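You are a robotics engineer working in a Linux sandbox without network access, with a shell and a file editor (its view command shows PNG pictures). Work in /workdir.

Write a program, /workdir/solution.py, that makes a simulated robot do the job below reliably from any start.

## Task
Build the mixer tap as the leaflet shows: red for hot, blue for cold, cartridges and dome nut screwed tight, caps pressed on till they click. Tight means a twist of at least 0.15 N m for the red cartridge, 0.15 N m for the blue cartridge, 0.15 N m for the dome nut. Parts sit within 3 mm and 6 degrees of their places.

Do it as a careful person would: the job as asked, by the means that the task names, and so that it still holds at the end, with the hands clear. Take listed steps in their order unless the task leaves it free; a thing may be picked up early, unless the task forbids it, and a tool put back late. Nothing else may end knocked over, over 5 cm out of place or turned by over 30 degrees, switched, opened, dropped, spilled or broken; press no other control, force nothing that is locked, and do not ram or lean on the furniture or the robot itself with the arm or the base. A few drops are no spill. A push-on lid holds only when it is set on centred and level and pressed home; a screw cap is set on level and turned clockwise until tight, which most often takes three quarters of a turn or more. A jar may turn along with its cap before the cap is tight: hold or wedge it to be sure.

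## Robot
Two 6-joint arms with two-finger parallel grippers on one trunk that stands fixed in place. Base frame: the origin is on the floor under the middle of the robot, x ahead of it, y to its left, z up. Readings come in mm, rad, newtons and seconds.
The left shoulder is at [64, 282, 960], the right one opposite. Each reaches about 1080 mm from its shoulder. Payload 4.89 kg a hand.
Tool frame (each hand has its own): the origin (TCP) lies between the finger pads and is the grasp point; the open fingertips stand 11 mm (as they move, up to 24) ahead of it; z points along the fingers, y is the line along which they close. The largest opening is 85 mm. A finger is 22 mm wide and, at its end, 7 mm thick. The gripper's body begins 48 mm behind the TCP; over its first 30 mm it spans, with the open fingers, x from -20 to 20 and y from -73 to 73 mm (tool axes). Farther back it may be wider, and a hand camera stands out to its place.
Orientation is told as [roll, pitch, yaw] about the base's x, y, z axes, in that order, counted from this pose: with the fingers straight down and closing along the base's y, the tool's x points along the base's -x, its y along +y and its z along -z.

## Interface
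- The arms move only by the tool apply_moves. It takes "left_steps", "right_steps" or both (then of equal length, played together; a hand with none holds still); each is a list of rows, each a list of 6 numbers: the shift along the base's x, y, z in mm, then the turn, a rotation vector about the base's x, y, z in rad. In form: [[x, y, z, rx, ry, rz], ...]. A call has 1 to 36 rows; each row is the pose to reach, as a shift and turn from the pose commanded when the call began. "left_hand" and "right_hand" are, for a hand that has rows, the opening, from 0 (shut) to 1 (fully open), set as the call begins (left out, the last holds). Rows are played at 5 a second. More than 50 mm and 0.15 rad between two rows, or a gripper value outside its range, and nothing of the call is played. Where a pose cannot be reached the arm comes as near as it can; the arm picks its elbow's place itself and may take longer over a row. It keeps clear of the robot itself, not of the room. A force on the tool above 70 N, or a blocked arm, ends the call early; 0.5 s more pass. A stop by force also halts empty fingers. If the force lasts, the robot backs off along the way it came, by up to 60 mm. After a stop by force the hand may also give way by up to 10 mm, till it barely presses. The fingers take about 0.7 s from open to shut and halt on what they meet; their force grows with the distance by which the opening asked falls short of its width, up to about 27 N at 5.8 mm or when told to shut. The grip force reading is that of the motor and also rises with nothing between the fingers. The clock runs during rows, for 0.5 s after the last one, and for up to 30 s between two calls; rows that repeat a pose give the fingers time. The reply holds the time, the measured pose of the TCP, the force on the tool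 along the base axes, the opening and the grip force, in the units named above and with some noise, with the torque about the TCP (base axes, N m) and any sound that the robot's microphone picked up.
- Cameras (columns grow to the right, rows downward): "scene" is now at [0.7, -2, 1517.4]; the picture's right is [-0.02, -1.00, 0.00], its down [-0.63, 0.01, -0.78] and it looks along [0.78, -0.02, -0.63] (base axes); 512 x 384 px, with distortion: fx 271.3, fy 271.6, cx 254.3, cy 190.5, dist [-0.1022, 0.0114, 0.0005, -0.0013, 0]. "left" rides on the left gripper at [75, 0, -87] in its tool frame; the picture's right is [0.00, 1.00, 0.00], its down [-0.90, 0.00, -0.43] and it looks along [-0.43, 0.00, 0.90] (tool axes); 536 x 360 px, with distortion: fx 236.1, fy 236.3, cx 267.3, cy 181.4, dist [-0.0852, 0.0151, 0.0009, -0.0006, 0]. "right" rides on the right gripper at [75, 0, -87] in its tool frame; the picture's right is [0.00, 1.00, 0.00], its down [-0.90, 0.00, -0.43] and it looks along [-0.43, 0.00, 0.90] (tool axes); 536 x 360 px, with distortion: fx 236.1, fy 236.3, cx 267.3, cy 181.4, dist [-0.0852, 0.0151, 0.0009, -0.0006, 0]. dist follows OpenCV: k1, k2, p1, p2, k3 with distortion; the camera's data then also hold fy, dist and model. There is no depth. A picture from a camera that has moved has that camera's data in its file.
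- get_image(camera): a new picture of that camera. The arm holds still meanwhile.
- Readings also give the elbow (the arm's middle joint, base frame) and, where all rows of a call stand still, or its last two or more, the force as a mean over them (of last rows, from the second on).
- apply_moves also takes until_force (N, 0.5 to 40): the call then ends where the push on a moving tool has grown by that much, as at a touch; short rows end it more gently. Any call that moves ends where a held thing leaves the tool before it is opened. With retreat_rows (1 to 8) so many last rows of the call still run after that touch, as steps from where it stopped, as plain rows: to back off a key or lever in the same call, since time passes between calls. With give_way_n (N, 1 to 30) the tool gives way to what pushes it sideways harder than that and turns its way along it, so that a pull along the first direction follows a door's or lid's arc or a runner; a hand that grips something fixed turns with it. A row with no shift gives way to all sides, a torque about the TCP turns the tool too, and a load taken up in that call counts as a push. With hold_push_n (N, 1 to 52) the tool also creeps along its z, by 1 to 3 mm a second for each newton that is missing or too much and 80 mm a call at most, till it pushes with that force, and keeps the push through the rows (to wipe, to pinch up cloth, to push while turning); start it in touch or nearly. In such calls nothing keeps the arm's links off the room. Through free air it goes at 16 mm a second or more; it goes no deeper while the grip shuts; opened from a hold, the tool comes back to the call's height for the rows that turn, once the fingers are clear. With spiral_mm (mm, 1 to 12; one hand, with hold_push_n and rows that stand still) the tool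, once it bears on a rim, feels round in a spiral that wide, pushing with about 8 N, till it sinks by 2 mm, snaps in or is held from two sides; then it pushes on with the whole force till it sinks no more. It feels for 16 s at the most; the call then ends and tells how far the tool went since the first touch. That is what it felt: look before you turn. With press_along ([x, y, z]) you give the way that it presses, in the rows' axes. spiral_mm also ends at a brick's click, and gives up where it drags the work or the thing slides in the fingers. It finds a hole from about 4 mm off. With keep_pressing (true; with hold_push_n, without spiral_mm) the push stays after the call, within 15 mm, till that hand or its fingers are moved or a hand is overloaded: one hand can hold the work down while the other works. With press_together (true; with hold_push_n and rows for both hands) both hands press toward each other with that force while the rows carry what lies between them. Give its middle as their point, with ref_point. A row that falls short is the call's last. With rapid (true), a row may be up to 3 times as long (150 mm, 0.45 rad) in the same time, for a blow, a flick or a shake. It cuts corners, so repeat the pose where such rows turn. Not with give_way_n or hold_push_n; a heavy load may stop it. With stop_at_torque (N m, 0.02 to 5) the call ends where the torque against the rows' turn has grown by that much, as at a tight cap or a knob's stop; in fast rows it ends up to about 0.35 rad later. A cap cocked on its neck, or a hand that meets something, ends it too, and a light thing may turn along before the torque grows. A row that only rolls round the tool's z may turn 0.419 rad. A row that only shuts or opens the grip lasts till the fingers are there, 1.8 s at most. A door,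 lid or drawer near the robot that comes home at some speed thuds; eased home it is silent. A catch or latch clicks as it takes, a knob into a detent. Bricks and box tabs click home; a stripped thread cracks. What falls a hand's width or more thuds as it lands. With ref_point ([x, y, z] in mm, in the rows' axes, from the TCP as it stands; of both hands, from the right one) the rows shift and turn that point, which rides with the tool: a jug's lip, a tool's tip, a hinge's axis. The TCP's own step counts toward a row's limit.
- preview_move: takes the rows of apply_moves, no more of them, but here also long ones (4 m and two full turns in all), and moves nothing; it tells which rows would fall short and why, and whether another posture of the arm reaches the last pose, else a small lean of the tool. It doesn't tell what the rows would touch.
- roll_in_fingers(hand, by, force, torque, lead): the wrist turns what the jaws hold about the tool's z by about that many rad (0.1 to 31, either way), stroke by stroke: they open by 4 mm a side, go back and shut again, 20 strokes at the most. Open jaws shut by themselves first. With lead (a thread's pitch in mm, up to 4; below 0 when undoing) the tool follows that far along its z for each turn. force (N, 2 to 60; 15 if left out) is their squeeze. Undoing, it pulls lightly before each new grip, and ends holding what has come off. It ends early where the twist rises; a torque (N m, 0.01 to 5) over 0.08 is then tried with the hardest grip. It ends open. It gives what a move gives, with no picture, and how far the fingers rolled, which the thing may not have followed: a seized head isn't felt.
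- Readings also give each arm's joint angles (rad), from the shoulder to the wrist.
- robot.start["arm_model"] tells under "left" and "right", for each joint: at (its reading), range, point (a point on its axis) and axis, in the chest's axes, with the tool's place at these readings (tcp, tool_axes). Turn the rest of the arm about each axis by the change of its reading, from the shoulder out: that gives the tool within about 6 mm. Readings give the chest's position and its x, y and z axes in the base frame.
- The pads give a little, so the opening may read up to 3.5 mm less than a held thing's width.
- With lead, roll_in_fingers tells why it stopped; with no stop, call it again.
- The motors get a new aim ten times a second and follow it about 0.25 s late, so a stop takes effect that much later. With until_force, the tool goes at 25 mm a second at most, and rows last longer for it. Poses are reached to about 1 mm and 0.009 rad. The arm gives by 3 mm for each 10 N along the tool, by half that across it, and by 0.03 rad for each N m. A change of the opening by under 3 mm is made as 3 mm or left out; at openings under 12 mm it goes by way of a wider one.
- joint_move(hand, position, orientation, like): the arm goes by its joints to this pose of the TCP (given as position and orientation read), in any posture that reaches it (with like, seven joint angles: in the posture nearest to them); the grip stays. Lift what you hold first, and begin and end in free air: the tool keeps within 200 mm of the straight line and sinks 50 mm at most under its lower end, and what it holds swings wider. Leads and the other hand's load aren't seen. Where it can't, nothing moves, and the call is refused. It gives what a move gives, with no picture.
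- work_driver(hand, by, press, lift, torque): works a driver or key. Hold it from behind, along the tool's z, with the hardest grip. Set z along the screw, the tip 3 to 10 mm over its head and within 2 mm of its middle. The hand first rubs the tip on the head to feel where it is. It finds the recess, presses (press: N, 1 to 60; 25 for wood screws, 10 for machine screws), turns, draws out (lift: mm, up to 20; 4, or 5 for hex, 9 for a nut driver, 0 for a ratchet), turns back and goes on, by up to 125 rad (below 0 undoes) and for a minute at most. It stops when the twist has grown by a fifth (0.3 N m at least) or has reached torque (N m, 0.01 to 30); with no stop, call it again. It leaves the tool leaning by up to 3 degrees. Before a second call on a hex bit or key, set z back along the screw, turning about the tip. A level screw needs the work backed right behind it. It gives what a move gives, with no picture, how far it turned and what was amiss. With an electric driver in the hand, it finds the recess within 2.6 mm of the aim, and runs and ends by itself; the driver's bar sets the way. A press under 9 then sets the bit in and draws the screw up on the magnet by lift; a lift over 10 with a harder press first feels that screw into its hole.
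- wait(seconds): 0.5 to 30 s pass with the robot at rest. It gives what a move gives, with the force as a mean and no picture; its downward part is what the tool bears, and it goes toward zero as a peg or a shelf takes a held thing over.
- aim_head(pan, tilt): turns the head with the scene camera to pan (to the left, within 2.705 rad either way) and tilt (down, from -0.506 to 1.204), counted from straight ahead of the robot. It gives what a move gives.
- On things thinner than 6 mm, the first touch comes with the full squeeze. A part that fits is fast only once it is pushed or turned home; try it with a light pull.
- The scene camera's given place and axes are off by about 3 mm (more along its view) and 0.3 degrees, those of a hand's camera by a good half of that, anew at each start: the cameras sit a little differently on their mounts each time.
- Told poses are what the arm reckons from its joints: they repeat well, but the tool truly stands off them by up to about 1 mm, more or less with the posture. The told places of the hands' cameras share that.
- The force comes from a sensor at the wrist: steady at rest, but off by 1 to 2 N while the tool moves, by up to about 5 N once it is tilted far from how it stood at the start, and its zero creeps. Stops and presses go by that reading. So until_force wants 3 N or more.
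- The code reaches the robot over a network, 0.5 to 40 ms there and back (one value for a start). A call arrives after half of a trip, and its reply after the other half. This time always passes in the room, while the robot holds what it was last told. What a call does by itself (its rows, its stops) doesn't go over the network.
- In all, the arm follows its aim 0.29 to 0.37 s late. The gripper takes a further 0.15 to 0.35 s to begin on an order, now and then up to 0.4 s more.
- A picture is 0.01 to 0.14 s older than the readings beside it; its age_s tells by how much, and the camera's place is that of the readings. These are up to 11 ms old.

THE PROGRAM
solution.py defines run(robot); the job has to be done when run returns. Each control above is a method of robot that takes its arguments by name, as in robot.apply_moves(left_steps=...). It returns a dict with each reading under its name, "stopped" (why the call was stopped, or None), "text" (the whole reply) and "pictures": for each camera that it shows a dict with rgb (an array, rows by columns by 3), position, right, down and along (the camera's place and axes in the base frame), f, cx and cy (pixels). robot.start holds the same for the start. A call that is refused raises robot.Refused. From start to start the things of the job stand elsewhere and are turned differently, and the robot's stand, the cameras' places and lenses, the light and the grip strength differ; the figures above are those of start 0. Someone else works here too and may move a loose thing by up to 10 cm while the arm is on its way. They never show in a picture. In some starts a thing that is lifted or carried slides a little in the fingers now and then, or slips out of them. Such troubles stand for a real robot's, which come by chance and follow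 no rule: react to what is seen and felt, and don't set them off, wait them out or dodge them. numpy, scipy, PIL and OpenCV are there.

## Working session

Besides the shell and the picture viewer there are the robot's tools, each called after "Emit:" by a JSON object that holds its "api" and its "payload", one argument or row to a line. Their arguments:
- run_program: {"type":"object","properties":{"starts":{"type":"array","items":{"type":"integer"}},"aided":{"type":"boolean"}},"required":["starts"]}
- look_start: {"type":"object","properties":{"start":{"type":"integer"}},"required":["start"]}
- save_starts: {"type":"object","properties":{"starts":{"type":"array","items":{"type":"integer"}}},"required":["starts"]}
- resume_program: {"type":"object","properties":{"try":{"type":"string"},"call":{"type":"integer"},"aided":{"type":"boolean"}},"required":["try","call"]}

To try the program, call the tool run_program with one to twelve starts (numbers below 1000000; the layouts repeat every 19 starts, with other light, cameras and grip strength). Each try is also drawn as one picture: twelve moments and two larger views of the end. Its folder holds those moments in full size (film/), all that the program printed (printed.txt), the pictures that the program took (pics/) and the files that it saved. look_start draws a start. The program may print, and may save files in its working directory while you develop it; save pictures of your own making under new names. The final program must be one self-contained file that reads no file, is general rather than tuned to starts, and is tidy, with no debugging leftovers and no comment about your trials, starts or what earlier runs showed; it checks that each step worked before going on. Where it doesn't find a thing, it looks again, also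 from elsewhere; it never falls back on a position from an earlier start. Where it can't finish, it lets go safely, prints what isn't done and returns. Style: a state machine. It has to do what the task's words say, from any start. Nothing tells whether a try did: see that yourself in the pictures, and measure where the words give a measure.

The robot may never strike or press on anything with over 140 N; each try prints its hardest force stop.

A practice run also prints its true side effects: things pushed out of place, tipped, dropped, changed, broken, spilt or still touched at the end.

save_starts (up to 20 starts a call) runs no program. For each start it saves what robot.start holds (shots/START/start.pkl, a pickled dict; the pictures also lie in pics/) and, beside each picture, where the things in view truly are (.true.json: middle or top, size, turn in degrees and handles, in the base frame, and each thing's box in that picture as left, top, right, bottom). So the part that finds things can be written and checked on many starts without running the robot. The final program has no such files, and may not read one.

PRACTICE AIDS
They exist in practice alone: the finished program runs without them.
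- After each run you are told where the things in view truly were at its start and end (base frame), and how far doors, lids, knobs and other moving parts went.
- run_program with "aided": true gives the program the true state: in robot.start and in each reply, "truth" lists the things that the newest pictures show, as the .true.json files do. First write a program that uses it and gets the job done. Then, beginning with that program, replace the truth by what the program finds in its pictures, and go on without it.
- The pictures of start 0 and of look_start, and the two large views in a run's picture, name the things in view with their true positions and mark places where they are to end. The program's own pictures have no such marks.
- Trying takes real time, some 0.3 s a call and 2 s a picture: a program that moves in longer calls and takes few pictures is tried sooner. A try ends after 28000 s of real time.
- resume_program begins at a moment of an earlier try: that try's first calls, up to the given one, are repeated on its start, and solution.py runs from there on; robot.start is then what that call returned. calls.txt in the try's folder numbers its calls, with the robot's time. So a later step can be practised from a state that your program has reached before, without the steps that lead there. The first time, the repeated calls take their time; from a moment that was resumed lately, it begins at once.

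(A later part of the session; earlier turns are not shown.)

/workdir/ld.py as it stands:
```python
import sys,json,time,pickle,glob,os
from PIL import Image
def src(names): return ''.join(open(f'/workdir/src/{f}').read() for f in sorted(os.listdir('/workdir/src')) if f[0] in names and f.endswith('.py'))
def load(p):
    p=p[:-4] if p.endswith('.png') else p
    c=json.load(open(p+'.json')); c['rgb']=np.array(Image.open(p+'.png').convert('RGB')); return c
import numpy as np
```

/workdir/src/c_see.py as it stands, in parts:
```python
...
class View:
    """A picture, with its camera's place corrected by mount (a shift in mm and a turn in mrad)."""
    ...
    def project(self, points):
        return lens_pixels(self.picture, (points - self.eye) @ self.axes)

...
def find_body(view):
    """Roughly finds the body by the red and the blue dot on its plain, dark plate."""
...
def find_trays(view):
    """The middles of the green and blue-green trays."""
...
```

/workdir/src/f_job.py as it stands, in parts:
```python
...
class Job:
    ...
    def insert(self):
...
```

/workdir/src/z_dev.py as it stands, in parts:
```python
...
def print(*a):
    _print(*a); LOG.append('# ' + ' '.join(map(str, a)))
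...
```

```bash
cd /workdir && cut -c1-260 runs/013_start1/log.txt | sed -n 1,125p
```

```text
== survey 0 rubber seal
1 t2.7 r 8r [-8.5, -297.8, -63.2, 0.0, 0.0, 0.0]  > [449.8, -419.4, 1120.4] [0.0, -0.001, 0.0] F[-0.2, 0.4, 0.0] T[-0.04, -0.02, 0.0] w85.0  
2 t8.0 l 23r [204.52, -273.61, -119.6, -0.0, -0.0, -2.89] {'left_hand': 0.0} > [703.7, -19.1, 1024.8] [-0.001, 0.0, -2.89] F[-0.3, 0.7, -0.2] T[-0.1, -0.05, 0.01] w0.0  
3 pic #0 rubber seal [675.0, -195.0, 868.0] yaw 180.0 tilt 0 rel [-71.6 163.4 156.6]
4 t11.0 l 11r [-23.62, 10.21, 0.2, -0.0, -0.0, 1.25] {'left_hand': 0.0} > [680.1, -8.2, 1024.9] [0.002, 0.0, -1.646] F[0.6, -0.3, -0.5] T[0.04, 0.09, 0.0] w0.0  
5 pic #1 rubber seal [675.0, -195.0, 868.0] yaw 180.0 tilt 0 rel [-186.7    8.6  156.9]
6 t14.0 l 11r [99.85, -15.81, 0.05, -0.0, 0.0, 1.25] {'left_hand': 0.0} > [779.9, -24.9, 1025.1] [0.003, 0.002, -0.398] F[-0.9, 0.6, -0.4] T[-0.1, -0.12, 0.0] w0.0  
7 pic #2 rubber seal [675.0, -195.0, 868.0] yaw 180.0 tilt 0 rel [  30.5 -197.9  156.6]
8 t16.9 l 11r [-10.71, 25.75, -0.03, -0.0, -0.0, 1.25] {'left_hand': 0.0} > [769.7, 1.7, 1025.4] [0.0, 0.002, 0.858] F[0.2, 0.0, -0.8] T[-0.01, 0.02, 0.0] w0.0  
9 pic #3 rubber seal [675.0, -195.0, 868.0] yaw 180.0 tilt 0 rel [210.4 -57.  157.8]
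10 t19.9 l 11r [-46.74, 4.07, -0.1, 0.0, -0.0, 1.25] {'left_hand': 0.0} > [722.7, 5.4, 1025.3] [0.002, 0.003, 2.102] F[0.2, 0.2, -0.3] T[-0.04, 0.02, 0.01] w0.0  
11 pic #4 rubber seal [675.0, -195.0, 868.0] yaw 180.0 tilt 0 rel [148.1 142.3 158. ]
12 t24.5 l 19r [-10.42, -18.77, -12.61, 0.0, -0.0, -2.45]  > [712.5, -13.2, 1012.3] [0.0, 0.002, -0.353] F[0.1, 0.6, -0.4] T[-0.09, 0.0, 0.0] w0.0  
13 t26.0 l 4r [-0.06, -0.03, -105.03, -0.0, -0.0, 0.0]  > [712.6, -13.2, 907.5] [0.0, 0.004, -0.353] F[0.0, 0.4, -0.5] T[-0.06, -0.01, 0.01] w0.0  
14 t29.6 l 24r [-0.08, -0.03, -22.02, -0.0, -0.0, 0.0] {'until_force': 4} > [712.6, -13.5, 895.7] [0.0, 0.002, -0.353] F[0.0, 0.2, 1.1] T[-0.03, -0.01, 0.01] w0.0 stopped in row 15 (left hand): the force on the tool changed by as much as was asked; the command
# misfit 0.2380156727630265 5
15 t33.5 l 16r [-262.6, 433.5, 224.06, -0.0, -0.0, 0.35]  > [449.7, 420.2, 1119.3] [0.0, 0.0, 0.003] F[0.2, -0.1, -0.8] T[0.0, 0.01, 0.0] w0.0  
16 t37.7 r 17r [267.84, 409.69, -95.4, 0.0, 0.0, -2.13] {'right_hand': 0.0} > [717.1, -9.5, 1024.3] [-0.003, -0.003, -2.133] F[-0.2, -0.5, -0.1] T[0.08, -0.04, -0.01] w0.0  
17 pic #5 rubber seal [675.0, -195.0, 868.0] yaw 180.0 tilt 0 rel [-178.9   63.7  156.6]
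18 t40.8 r 12r [46.99, -37.19, 0.35, 0.0, -0.0, 1.25] {'right_hand': 0.0} > [765.0, -47.2, 1025.2] [0.002, 0.0, -0.883] F[0.0, 0.3, -0.3] T[-0.04, 0.01, 0.0] w0.0  
19 pic #6 rubber seal [675.0, -195.0, 868.0] yaw 180.0 tilt 0 rel [ -57.1 -163.7  156.9]
20 t43.8 r 11r [11.75, 45.39, -0.07, -0.0, 0.0, 1.25] {'right_hand': 0.0} > [776.4, -1.5, 1025.3] [0.0, 0.0, 0.363] F[-0.3, -0.2, -0.2] T[0.03, -0.06, 0.0] w0.0  
21 pic #7 rubber seal [675.0, -195.0, 868.0] yaw 180.0 tilt 0 rel [ 163.5 -144.9  157.3]
22 t46.8 r 11r [-79.19, 5.61, -0.07, 0.0, 0.0, 1.25] {'right_hand': 0.0} > [697.4, 3.5, 1025.1] [0.002, -0.002, 1.618] F[-0.2, 0.2, -0.2] T[-0.01, -0.03, -0.01] w0.0  
23 pic #8 rubber seal [675.0, -195.0, 868.0] yaw 180.0 tilt 0 rel [197.5  31.4 156.8]
24 t49.5 r 10r [3.28, -8.98, -0.02, -0.0, -0.0, 1.25] {'right_hand': 0.0} > [700.9, -5.3, 1025.1] [-0.002, 0.002, 2.864] F[-0.4, 0.7, -0.5] T[-0.1, -0.05, 0.01] w0.0  
25 pic #9 rubber seal [675.0, -195.0, 868.0] yaw 180.0 tilt 0 rel [ 26.8 189.8 156.8]
26 t54.9 r 23r [10.47, -6.96, -10.54, 0.0, 0.0, -2.52]  > [711.5, -12.0, 1014.1] [-0.005, 0.0, 0.353] F[-0.6, 0.2, 0.1] T[-0.02, -0.08, 0.02] w0.0  
27 t56.4 r 4r [-0.09, -0.01, -104.98, 0.0, 0.0, -0.0]  > [711.6, -11.5, 909.6] [0.004, 0.003, 0.353] F[-0.4, 0.4, -0.1] T[-0.05, -0.06, 0.02] w0.0  
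28 t60.6 r 24r [-0.11, -0.11, -22.04, -0.0, -0.0, -0.0] {'until_force': 4} > [710.7, -12.1, 896.0] [0.004, 0.002, 0.353] F[-0.1, -0.2, 0.9] T[0.03, -0.06, 0.01] w0.0 stopped in row 18 (right hand): the force on the tool changed by as much as was asked; the com
# misfit 0.2580306223598541 5
29 t63.3 r 10r [68.84, -257.65, 164.06, -0.0, -0.0, -0.18] {'right_hand': 0.0} > [779.7, -270.0, 1059.6] [0.0, 0.002, 0.175] F[-0.4, 0.8, -0.4] T[-0.12, -0.05, 0.01] w0.0  
30 pic #10 rubber seal [675.0, -250.0, 868.0] yaw 180.0 tilt 0 rel [ 99.2  37.9 191.8]
31 t66.0 r 10r [-329.7, -150.0, 60.46, 0.0, -0.0, -0.17]  > [450.1, -419.7, 1120.3] [0.0, 0.0, -0.002] F[0.2, 0.5, 0.0] T[-0.06, 0.03, 0.0] w0.0  
32 t68.8 l 10r [327.15, -173.91, -59.54, 0.0, 0.0, -0.21] {'left_hand': 0.0} > [777.0, 246.1, 1060.2] [0.003, 0.004, -0.209] F[-0.3, 0.1, -0.2] T[-0.03, -0.04, -0.01] w0.0  
33 pic #11 rubber seal [675.0, -195.0, 868.0] yaw 180.0 tilt 0 rel [   7.5 -453.2  190.9]
# cal [([-0.8, -1.0, -1.4, -2.1, 2.2, 1.7], np.float64(859.76)), ([1.0, -1.5, 0.1, -3.7, -0.4, 3.7], np.float64(860.06))] [790.69 -19.48  -1.66] 14
== choose 0 rubber seal
   left yaw -0.70 tilt 0
== pick 0 rubber seal
34 t72.0 l 12r [-103.71, -439.89, -47.22, -0.0, -0.0, -0.49] {'left_hand': 0.41} > [673.1, -193.9, 1012.5] [0.0, 0.0, -0.698] F[-0.4, 0.7, -0.8] T[-0.11, -0.06, 0.0] w34.6  
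35 pic #12 rubber seal [675.0, -195.0, 868.0] yaw 180.0 tilt 0 rel [ -2.2   0.4 144.5]
36 t73.5 l 4r [1.82, -1.24, -104.95, 0.0, -0.0, -0.0]  > [674.7, -195.0, 907.8] [0.0, 0.0, -0.698] F[0.2, 0.2, 0.0] T[-0.03, 0.02, -0.01] w34.6  
37 pic #13 rubber seal [675.0, -195.0, 868.0] yaw 180.0 tilt 0 rel [-0.2  0.2 39.8]
38 t74.6 l 2r [0.08, 0.0, -8.02, 0.0, -0.0, -0.0]  > [674.6, -195.0, 900.0] [0.0, -0.002, -0.698] F[-0.1, 0.8, -0.5] T[-0.14, -0.02, -0.02] w34.6  
39 t75.9 l 3r [0.08, 0.0, -8.55, 0.0, 0.0, -0.0] {'until_force': 6} > [674.7, -195.0, 891.6] [0.0, 0.0, -0.698] F[-0.2, 0.2, -0.3] T[-0.05, -0.02, 0.01] w34.6  
40 t77.4 l 1r [0.0, 0.0, 0.0, 0.0, 0.0, 0.0] {'left_hand': 0.0} > [674.6, -195.0, 891.8] [0.0, -0.002, -0.698] F[-0.4, 0.0, 0.4] T[0.02, -0.07, 0.0] w14.0  
41 pic #14 rubber seal [675.0, -196.0, 868.0] yaw -179.0 tilt 1 rel [-0.9 -0.5 23.8]
42 t79.0 l 4r [0.06, 0.0, 11.93, 0.0, 0.0, -0.0]  > [675.6, -195.1, 903.0] [0.0, 0.0, -0.698] F[0.4, 0.0, -0.9] T[-0.02, 0.05, -0.02] w14.0  
== carry 0 rubber seal
43 t81.7 l 10r [122.44, 250.28, 109.54, -0.0, 0.0, 0.35]  > [797.7, 55.8, 1012.8] [0.002, 0.003, -0.354] F[-0.6, -0.3, -0.9] T[0.05, -0.08, 0.01] w14.0  
44 pic #15 rubber seal [798.0, 55.0, 989.0] yaw -159.0 tilt 1 rel [-0.6 -0.7 23.8]
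== insert 0 rubber seal
45 t82.8 l 2r [1.36, -1.47, -0.01, -0.0, -0.0, 0.0]  > [798.9, 54.0, 1013.1] [0.002, 0.003, -0.354] F[-0.1, 0.3, -1.3] T[-0.04, -0.03, -0.01] w14.0  
46 t84.1 l 5r [-0.01, -0.02, -68.03, -0.0, -0.0, 0.0]  > [799.3, 54.2, 950.3] [-0.003, -0.004, -0.345] F[0.4, 0.7, -0.7] T[-0.1, 0.05, 0.01] w0.0 stopped in row 4 (left hand): the held thing left the tool; the commanded pose is now the measured one 
# INSERT: the left hand did not get where it was sent
== give_up 0 rubber seal
# Not done: rubber seal, rubber seal, red cartridge, blue cartridge, chrome cover, chrome cover, tap handle, tap handle, red handle cap, blue handle cap, glide ring, swivel spout, glide ring, dome nut
```

```bash
cd /workdir && cut -c1-230 runs/013_start0/log.txt | awk '/== choose 1 /,/== choose 3 /' | grep -v "^[0-9]* pic" | cut -c1-215 | head -60;  cut -c1-330 runs/013_start0/log.txt | awk '/== choose 8 /,/== choose 9 /' | tail -14
```

```text
== choose 1 rubber seal
   right yaw 0.00 tilt 5
== pick 1 rubber seal
53 t95.8 r 6r [9.73, -193.38, 0.09, 0.01, -0.08, -0.35] {'right_hand': 0.41} > [722.9, -235.7, 1013.1] [0.0, -0.089, 0.0] F[0.4, 0.6, 0.3] T[-0.08, 0.07, -0.01] w35.7  
55 t97.3 r 4r [0.05, 0.14, -104.42, 0.0, 0.0, -0.0]  > [723.2, -234.9, 908.4] [-0.002, -0.087, 0.002] F[0.3, 0.9, 0.5] T[-0.11, 0.05, 0.0] w35.7  
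57 t98.5 r 2r [-0.01, -0.02, -7.93, 0.0, -0.0, -0.0]  > [723.0, -234.9, 900.8] [-0.002, -0.087, 0.002] F[1.0, 0.0, 1.2] T[0.03, 0.16, 0.0] w35.7  
58 t99.8 r 3r [0.03, -0.02, -8.51, 0.0, -0.0, -0.0] {'until_force': 6} > [723.2, -234.8, 892.4] [-0.002, -0.087, 0.002] F[0.1, 0.0, 0.7] T[0.01, 0.04, 0.0] w35.7  
59 t101.4 r 1r [0.0, 0.0, 0.0, 0.0, 0.0, 0.0] {'right_hand': 0.0} > [723.1, -234.7, 892.9] [0.0, -0.087, 0.002] F[0.1, 1.0, 1.9] T[-0.05, 0.11, -0.01] w14.5  
61 t102.9 r 4r [-0.01, -0.04, 11.97, 0.0, -0.0, -0.0]  > [722.8, -235.0, 904.4] [-0.002, -0.087, 0.0] F[0.6, 0.3, 0.0] T[-0.01, 0.06, -0.04] w14.5  
== carry 1 rubber seal
62 t105.3 r 8r [39.27, 185.28, 108.93, -0.0, -0.0, 0.35]  > [762.3, -49.5, 1012.7] [0.002, -0.084, 0.34] F[0.5, -0.1, 0.6] T[0.01, 0.08, 0.0] w14.5  
== insert 1 rubber seal
64 t106.9 r 4r [99.86, -0.07, 0.09, -0.0, -0.0, 0.0]  > [862.5, -50.2, 1013.8] [0.0, -0.088, 0.351] F[0.1, 0.2, 0.4] T[-0.03, 0.02, -0.02] w14.5  
65 t108.6 r 5r [-0.05, 0.09, -67.39, -0.0, 0.0, -0.0]  > [862.7, -49.3, 946.1] [0.0, -0.088, 0.351] F[-0.2, 0.4, 0.7] T[-0.05, -0.01, -0.01] w14.5  
67 t111.2 r 9r [-0.09, -0.09, -11.54, -0.0, 0.0, -0.0] {'until_force': 5} > [862.4, -49.3, 935.4] [0.0, -0.087, 0.349] F[0.5, -0.6, 2.4] T[0.1, 0.06, 0.03] w14.5  
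# insert rubber seal r 5 [ 0.2  0.4 -1. ] RELEASE
== release 1 rubber seal
68 t112.5 r 1r [0.0, 0.0, 0.0, 0.0, 0.0, 0.0] {'right_hand': 0.36} > [862.6, -49.3, 934.5] [0.0, -0.087, 0.349] F[-0.3, 0.3, 0.8] T[-0.02, 0.01, -0.01] w31.6  
== check 1 rubber seal
69 t114.2 r 5r [0.36, 0.44, 78.76, -0.0, 0.0, -0.0]  > [862.6, -49.2, 1012.9] [0.0, -0.087, 0.349] F[0.3, 0.0, -0.9] T[0.01, 0.02, -0.02] w31.6  
== choose 2 red cartridge
71 t118.0 r 15r [-412.6, -370.72, 107.05, -0.02, 0.09, -0.35]  > [449.9, -420.0, 1119.8] [0.002, -0.002, 0.0] F[-0.4, 0.9, 0.2] T[-0.11, -0.04, 0.0] w31.6  
   left yaw 5.76 tilt 0
== pick 2 red cartridge
72 t121.1 l 12r [384.9, -229.8, -106.93, -0.0, 0.0, -0.52] {'left_hand': 0.49} > [834.7, 190.2, 1012.2] [-0.002, -0.002, -0.524] F[-0.1, -0.2, 0.1] T[0.03, -0.06, 0.01] w42.0  
74 t122.5 l 3r [0.08, -0.05, -48.45, 0.0, 0.0, 0.0]  > [834.8, 190.4, 964.6] [-0.002, -0.002, -0.524] F[0.1, -0.3, 0.4] T[0.02, -0.01, -0.01] w42.0  
76 t123.7 l 2r [0.04, -0.08, -8.18, 0.0, 0.0, 0.0]  > [834.8, 190.5, 955.9] [-0.002, -0.002, -0.524] F[0.0, -0.1, 0.5] T[0.01, -0.02, 0.01] w42.0  
77 t127.0 l 13r [0.04, -0.1, -59.04, 0.0, 0.0, 0.0] {'until_force': 6} > [834.9, 190.2, 896.6] [-0.002, -0.002, -0.524] F[0.2, -0.2, 0.6] T[0.05, 0.02, 0.0] w42.0  
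78 t129.2 l 1r [0.0, 0.0, 0.0, 0.0, 0.0, 0.0] {'left_hand': 0.0} > [834.9, 190.2, 896.6] [0.002, 0.0, -0.524] F[0.3, -0.3, 0.7] T[0.04, -0.02, 0.0] w26.1  
80 t130.8 l 4r [0.02, -0.04, 12.02, 0.0, 0.0, 0.0]  > [834.8, 190.0, 908.9] [0.002, 0.0, -0.524] F[0.0, -0.3, -0.8] T[0.04, -0.03, -0.01] w26.1  
== carry 2 red cartridge
81 t133.7 l 11r [-121.88, -311.84, 103.43, 0.0, 0.0, -0.4]  > [712.7, -121.9, 1012.7] [0.005, 0.0, -0.921] F[0.3, 0.0, -0.6] T[0.01, 0.04, -0.01] w26.1  
== insert 2 red cartridge
83 t135.3 l 4r [1.66, 79.52, -0.12, -0.0, 0.0, 0.4]  > [714.3, -42.1, 1012.8] [0.0, -0.002, -0.524] F[0.1, -0.5, -1.0] T[0.04, -0.03, -0.01] w26.1  
84 t137.1 l 5r [0.08, -0.05, -62.65, 0.0, 0.0, 0.0]  > [715.0, -42.2, 949.7] [0.0, -0.002, -0.525] F[-0.1, -0.3, -0.8] T[0.04, -0.05, 0.02] w26.1  
86 t139.1 l 9r [-0.06, -0.03, -10.52, 0.0, 0.0, 0.0] {'until_force': 5} > [715.1, -42.5, 940.4] [0.002, -0.002, -0.525] F[4.6, -2.6, -4.0] T[0.08, -0.02, -0.02] w26.1 stopped in row 7 (left hand): the force on the t
# insert red cartridge l 0 [ 0.5 -0.1 -0.7] START_THREAD
== start_thread 2 red cartridge
87 t146.1 l 31r [0.43, -0.11, -0.68, 0.0, 0.0, -2.85] {'stop_at_torque': 0.15} > [713.0, -41.5, 940.0] [-0.001, -0.002, 2.909] F[-5.4, 3.1, -0.4] T[-0.06, 0.18, 0.03] w26.1  
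88 t147.7 l 10r [-2.53, 1.11, 5.28, 0.0, 0.0, 0.0] {'until_force': 4} > [713.1, -41.5, 940.0] [-0.001, -0.002, 2.909] F[-4.7, 2.8, -2.8] T[-0.02, -0.01, 0.03] w26.1 stopped in row 5 (left hand): the force on the too
# pull True 2.85
89 t149.4 l 1r [0.0, 0.0, 0.0, 0.0, 0.0, 0.0] {'left_hand': 0.49} > [713.0, -41.5, 940.0] [0.0, -0.002, 2.908] F[0.2, -0.2, 0.0] T[0.01, 0.0, -0.01] w42.3  
== screw 2 red cartridge
90 t154.7 l 21r [1.76, -0.92, 0.5, 0.0, -0.0, 2.94]  > [716.7, -43.4, 941.4] [0.002, 0.007, -0.438] F[-0.1, 0.0, -0.1] T[-0.01, -0.04, 0.0] w42.3  
91 t159.0 l 18r [0.0, 0.0, 0.0, 0.0, -0.0, 2.3]  > [716.6, -43.6, 941.4] [0.002, 0.002, 1.859] F[-0.2, -0.5, -0.1] T[0.05, -0.06, -0.01] w42.3  
92 t161.2 l 1r [0.0, 0.0, 0.0, 0.0, 0.0, 0.0] {'left_hand': 0.0} > [715.1, -44.2, 941.6] [0.007, 0.0, 1.857] F[-5.3, -1.4, 0.7] T[0.01, 0.06, -0.02] w26.1  
93 t169.5 l 30r [-1.74, 1.18, -1.61, -0.0, -0.0, -2.99] {'stop_at_torque': 0.13} > [713.0, -39.5, 941.1] [-0.004, 0.012, -1.125] F[-7.2, 8.9, 3.0] T[0.27, 0.13, 0.03] w26.1  
94 t175.1 l 24r [0.0, 0.0, -0.53, 0.0, 0.0, -2.24] {'stop_at_torque': 0.13} > [716.5, -42.3, 940.4] [-0.004, 0.007, 2.918] F[5.7, -2.2, 1.2] T[0.02, -0.23, 0.03] w26.1  
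95 t176.8 l 1r [0.0, 0.0, 0.0, 0.0, 0.0, 0.0] {'left_hand': 0.49} > [716.5, -42.3, 940.4] [-0.004, 0.007, 2.918] F[-0.2, -0.3, -0.2] T[0.06, -0.05, -0.01] w42.3  
# stroke 8.07 False 0.036
96 t181.7 l 21r [0.0, 0.0, 0.0, -0.0, -0.0, 2.94]  > [714.9, -42.6, 939.5] [0.002, 0.004, -0.431] F[0.0, -0.6, -0.2] T[0.08, -0.01, 0.02] w42.3  
97 t186.1 l 18r [0.0, 0.0, 0.0, 0.0, 0.0, 2.31]  > [715.1, -42.0, 939.2] [-0.001, 0.002, 1.876] F[0.0, -0.3, -0.3] T[0.04, -0.02, 0.0] w42.3  
98 t188.1 l 1r [0.0, 0.0, 0.0, 0.0, 0.0, 0.0] {'left_hand': 0.0} > [714.3, -42.3, 939.5] [0.002, 0.002, 1.876] F[-2.4, -0.9, -0.1] T[0.03, 0.07, -0.01] w26.1  
99 t195.2 l 30r [-0.12, -0.21, -0.69, 0.0, -0.0, -3.0] {'stop_at_torque': 0.13} > [714.1, -41.0, 938.5] [-0.002, 0.007, -1.117] F[-4.5, 2.8, 0.1] T[0.25, -0.09, 0.02] w26.1  
100 t200.7 l 24r [0.0, 0.0, -0.54, 0.0, 0.0, -2.25] {'stop_at_torque': 0.13} > [715.0, -41.9, 938.3] [-0.002, 0.004, 2.91] F[-0.3, -0.3, -0.4] T[0.06, -0.04, 0.04] w26.1  
101 t202.1 l 1r [0.0, 0.0, 0.0, 0.0, 0.0, 0.0] {'left_hand': 0.49} > [714.9, -41.9, 938.4] [-0.002, 0.004, 2.91] F[-0.2, -0.4, -0.3] T[0.05, -0.06, 0.01] w42.3  
# stroke 13.32 False 0.03
102 t207.0 l 21r [0.0, 0.0, 0.0, -0.0, -0.0, 2.93]  > [715.4, -42.4, 938.4] [0.002, 0.0, -0.441] F[0.2, -0.6, 0.0] T[0.09, 0.0, 0.0] w42.3  
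103 t211.3 l 18r [0.0, 0.0, 0.0, 0.0, 0.0, 2.3]  > [715.0, -42.6, 938.2] [0.0, 0.0, 1.86] F[0.0, -0.5, -0.4] T[0.07, -0.03, 0.01] w42.3  
104 t213.3 l 1r [0.0, 0.0, 0.0, 0.0, 0.0, 0.0] {'left_hand': 0.0} > [714.6, -42.7, 938.3] [0.002, 0.0, 1.86] F[-1.6, -0.9, -0.1] T[0.06, 0.05, -0.01] w26.1  
281 t551.6 r 2r [0.01, 0.06, -14.19, -0.0, -0.0, 0.0]  > [713.1, -41.7, 1002.5] [0.0, 0.0, 0.349] F[0.1, 0.9, 1.4] T[-0.11, 0.04, 0.0] w18.3  
282 pic #65 red handle cap [713.0, -42.0, 982.0] yaw -148.0 tilt 0 rel [ 0.2 -0.2 20.5]
283 t554.1 r 11r [0.01, 0.08, -14.5, -0.0, -0.0, 0.0] {'until_force': 5} > [713.7, -41.6, 992.2] [0.0, 0.0, 0.349] F[3.0, 1.1, -0.1] T[-0.07, -0.05, -0.02] w18.3 stopped in row 10 (right hand): the force on the tool changed by as much as was asked; the commanded pose now  
# spiral [ 0.6 -0.3  2.2]
284 t559.5 r 4r [0.0, 0.0, 0.0, 0.0, 0.0, 0.0] {'hold_push_n': 10, 'spiral_mm': 4} > [714.9, -41.1, 988.7] [-0.003, 0.011, 0.348] F[0.0, 0.3, 2.3] T[-0.11, 0.08, -0.01] w18.3 stopped in row 4 (right hand): it sank and bears again, or is held from two sides; the commanded pose is now t ['the right tool went since the first touch:
# insert red handle cap r 0 [ 1.5  0.  -1.3] CLICK
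== click 8 red handle cap
285 t563.4 r 18r [0.0, 0.0, -16.0, 0.0, 0.0, 0.0] {'until_force': 20} > [715.0, -41.3, 984.4] [-0.002, 0.002, 0.347] F[0.3, 0.6, 2.7] T[-0.1, 0.08, -0.01] w18.3 stopped in row 17 (right hand): the force on the tool changed by as much as was asked; the commanded pose now  ['heard: snap']
== release 8 red handle cap
286 t564.5 r 1r [0.0, 0.0, 0.0, 0.0, 0.0, 0.0] {'right_hand': 0.36} > [715.1, -41.3, 984.3] [0.0, 0.011, 0.347] F[0.2, 0.5, 0.9] T[-0.05, 0.04, -0.01] w30.7  
== check 8 red handle cap
287 t565.8 r 3r [0.1, 0.0, 32.26, -0.0, 0.01, -0.0]  > [715.3, -40.9, 1016.7] [0.003, 0.019, 0.347] F[0.4, 0.8, 1.3] T[-0.09, 0.07, -0.04] w30.7  
288 pic #66 red handle cap [714.0, -42.0, 967.0] yaw -146.0 tilt 0 rel [ 0.7 -0.7 49.7]
== choose 9 blue handle cap
```

```bash
cd /workdir && cat plan19.py; ls shots | head -30; python - <<'E'
import json,glob,collections
D=collections.defaultdict(list)
for s in range(19):
    f=glob.glob(f'shots/{s}/**/000_scene.true.json',recursive=True)
    if not f: continue
    T=json.load(open(f[0]))
    T=T if isinstance(T,list) else T.get('things',T)
    row=[]
    for t in T:
        n=t['name']
        if n in ('rubber seal','red cartridge','blue cartridge','chrome cover','tap handle','red handle cap','blue handle cap','glide ring'): continue
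        row.append(f"{n[:12]}{[round(x) for x in t['centre'][:2]]}h{t['foot_top_z'][1]-860:.0f}"+(f"y{t.get('yaw'):.0f}" if ('body' in n or 'spout' in n or 'leaf' in n) else ''))
    print(s,' '.join(row))
E
```

```text
from ld import *
exec(src('abcdf'))
import pickle
KINDS = {k.name: k for k in (SEAL, RED_CARTRIDGE, BLUE_CARTRIDGE, COVER, HANDLE, RED_CAP, BLUE_CAP, RING, SPOUT, NUT)}
def truth_parts(truth):
    out = []
    for t in truth or []:
        if t['name'] in KINDS:
            k = KINDS[t['name']]; y = math.radians(t.get('yaw', 0)); p = at_height(t['centre'], t['foot_top_z'][0] - 860)
            if k is SPOUT: y -= math.pi / 2; p -= 66 * heading(y); p[2] += 1
            if abs(p[2] - k.rest) < 2: p[2] = k.rest
            out.append(Part(k, p, y))
    return out
class R: pass
def setup(s):
    r=R(); r.start=pickle.load(open(f'/workdir/shots/{s}/start.pkl','rb'))
    job=Job(r); job.body=find_body(View(r.start['pictures']['scene'],860))
    T=[]
    for f in glob.glob(f'/workdir/shots/{s}/pics/*.true.json'):
        t=json.load(open(f)); T+= t if isinstance(t,list) else t['things']
    job.note(truth_parts(T))
    return job
if __name__=='__main__':
  for s in range(19):
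    job=setup(s); job.done=11
    sp=[p for p in job.loose if p.kind is SPOUT]
    if not sp: print(s,'no spout',len(job.loose)); continue
    job.loose=[p for p in job.loose if p.kind in (SPOUT,NUT,RING)]
    g=plan_grasp(job.arms,sp[0],job.body,job.target,job.columns(sp[0]),job.clear)
    print(s,np.round(job.body,1),sp[0].foot.round(),g.arm and g.arm.side,g.pose and (round(g.pose.yaw,2),round(math.degrees(g.pose.tilt))),round(g.cost,1))
0
1
10
11
12
13
14
15
16
17
18
2
3
4
5
6
7
8
9Traceback (most recent call last):
  File "<stdin>", line 12, in <module>
KeyError: 'foot_top_z'
```

```bash
cd /workdir && python - <<'E'
import json,glob,collections
for s in range(19):
    T={}
    for f in glob.glob(f'shots/{s}/pics/*.true.json'):
        t=json.load(open(f)); t=t if isinstance(t,list) else t['things']
        for x in t: T[(x['name'],tuple(x['centre']))]=x
    row=[]
    for t in T.values():
        n=t['name']
        if n in ('rubber seal','red cartridge','blue cartridge','chrome cover','tap handle','red handle cap','blue handle cap','glide ring','dome nut'): continue
        row.append(f"{n[:9]}({t['centre'][0]:.0f},{t['centre'][1]:.0f})"+(f"h{t['foot_top_z'][1]-860:.0f}" if 'foot_top_z' in t and 'tray' not in n and 'spout' not in n and 'body' not in n else '')+(f"y{t.get('yaw',0):.0f}" if ('body' in n or 'spout' in n ) else ''))
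    print(s,' '.join(sorted(row)))
E
```

```text
0 kitchen s(714,375) mixer bod(787,-81)y-3 swivel sp(843,-339)y180
1 kitchen s(664,425) mixer bod(756,-18)y-95 swivel sp(795,-299)y180
2 green tra(682,201) mixer bod(676,-74)y-175 swivel sp(733,-343)y179
3 mixer bod(756,78)y-88 swivel sp(789,-207)y178 teal tray(735,-186)
4 kitchen s(664,325) mixer bod(751,-113)y-92 swivel sp(787,-416)y178
5 kitchen s(664,375) mixer bod(722,-67)y-88 swivel sp(788,-360)y-179
6 mixer bod(752,-9)y-89 swivel sp(795,-300)y180 teal tray(740,-281)
7 green tra(690,90) mixer bod(656,-205)y2 swivel sp(745,-449)y180
8 green tra(678,272) mixer bod(657,3)y-2 swivel sp(738,-274)y179
9 mixer bod(707,18)y-88 swivel sp(743,-253)y179 teal tray(688,-234)
10 kitchen s(664,425) mixer bod(743,-14)y-88 swivel sp(795,-299)y180
11 mixer bod(666,-15)y-84 swivel sp(732,-333)y180 teal tray(677,-313)
12 kitchen s(664,375) mixer bod(720,-66)y-93 swivel sp(795,-349)y180
13 kitchen s(714,425) mixer bod(812,-28)y-93 swivel sp(845,-299)y180
14 kitchen s(714,475) mixer bod(798,35)y-92 swivel sp(844,-242)y180
15 green tra(727,232) mixer bod(734,-41)y175 swivel sp(791,-326)y179
16 mixer bod(784,-61)y-93 swivel sp(842,-382)y179 teal tray(788,-362)
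17 kitchen s(664,325) mixer bod(751,-122)y-96 swivel sp(795,-399)y180
18 mixer bod(812,-16)y-93 swivel sp(837,-299)y179 teal tray(782,-279)
```

```bash
cd /workdir && python - <<'E'
import cv2,numpy as np
ims=[cv2.imread(f'shots/{s}/pics/000_scene.png')[40:300] for s in (0,7,13,15)]
cv2.imwrite('/tmp/m.png',np.vstack([np.hstack(ims[:2]),np.hstack(ims[2:])]))
E
```

```text
(no output)
```

View /tmp/m.png

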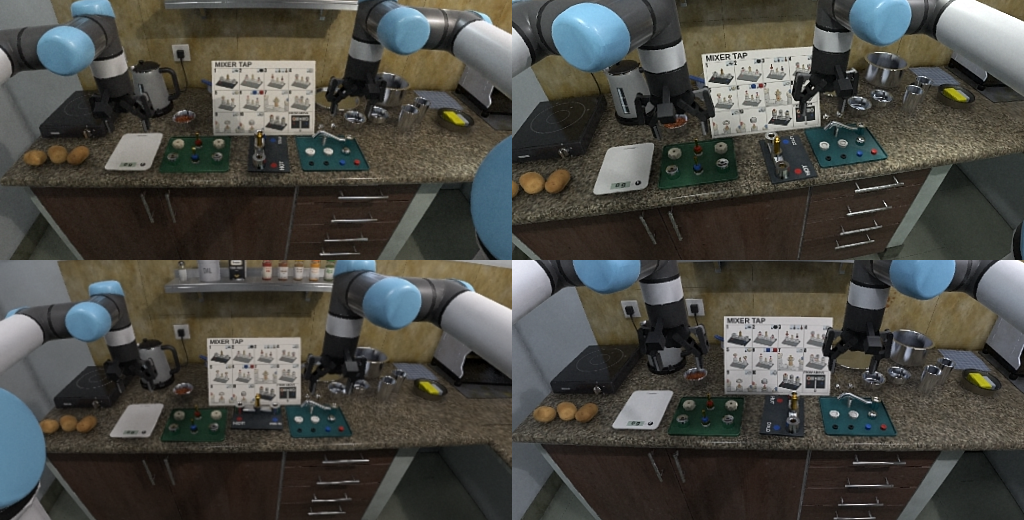

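```bash
cd /workdir && cat > /tmp/leaf.py <<'E'
import sys; sys.path.insert(0,'/workdir')
from ld import *
exec(src('abc'))
import pickle
for s in (0,13,15,2,7,8):
    st=pickle.load(open(f'/workdir/shots/{s}/start.pkl','rb')); v=View(st['pictures']['scene'],860)
    b=find_body(v); tr=find_trays(v)
    g=v.rgb.astype(int); m=((g.min(-1)>0.72*np.percentile(g.min(-1),99))&(np.ptp(g,axis=-1)<45)).astype(np.uint8)
    m=cv2.morphologyEx(m,cv2.MORPH_CLOSE,np.ones((5,5),np.uint8))
    n,l=cv2.connectedComponents(m); u=v.project(np.array([np.mean(tr,0)[0]+170,b.y,100.])).astype(int)
    k=np.bincount(l[u[1]-25:u[1]+25,u[0]-40:u[0]+40].ravel())[1:].argmax()+1
    ys,xs=np.nonzero(l==k); P=np.c_[xs,ys].astype(float)
    c=[P[np.argmax(P@d)] for d in ((-1,-1),(1,-1),(1,1),(-1,1))]
    def f(x):
        x0,y0,w,h,d=x
        pts=np.array([[x0+d,y0+w/2,h],[x0+d,y0-w/2,h],[x0,y0-w/2,0],[x0,y0+w/2,0]])
        return (v.project(pts)-c).ravel()
    r=least_squares(f,[900,0,420,260,80])
    print(s,np.round(b,1),np.round(tr)[:,:2].tolist(),r.x.round(),np.abs(r.fun).max().round(1))
E
python /tmp/leaf.py
```

```text
0 [ 7.988e+02 -3.700e+01 -1.000e-01] [[805.0, -312.0], [805.0, 200.0]] [959. -68. 430. 252. 141.] 4.7
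13 [847.  -31.8  -1.6] [[778.0, 228.0], [792.0, -288.0]] [922. -24. 416. 259. 153.] 0.3
15 [732.1 -83.9   3. ] [[735.0, 228.0], [740.0, -315.0]] [901. -28. 426. 252. 144.] 4.5
2 [ 680.2 -104.9   -3.1] [[682.0, -320.0], [688.0, 210.0]] [875. -80. 399. 270.  71.] 7.3
7 [ 647.8 -167.9    0. ] [[685.0, -428.0], [688.0, 92.0]] [ 841. -189.  455.  197.  265.] 1.1
8 [659.4  37.1  -0. ] [[688.0, -258.0], [685.0, 275.0]] [831.  30. 424. 258. 144.] 1.8
```

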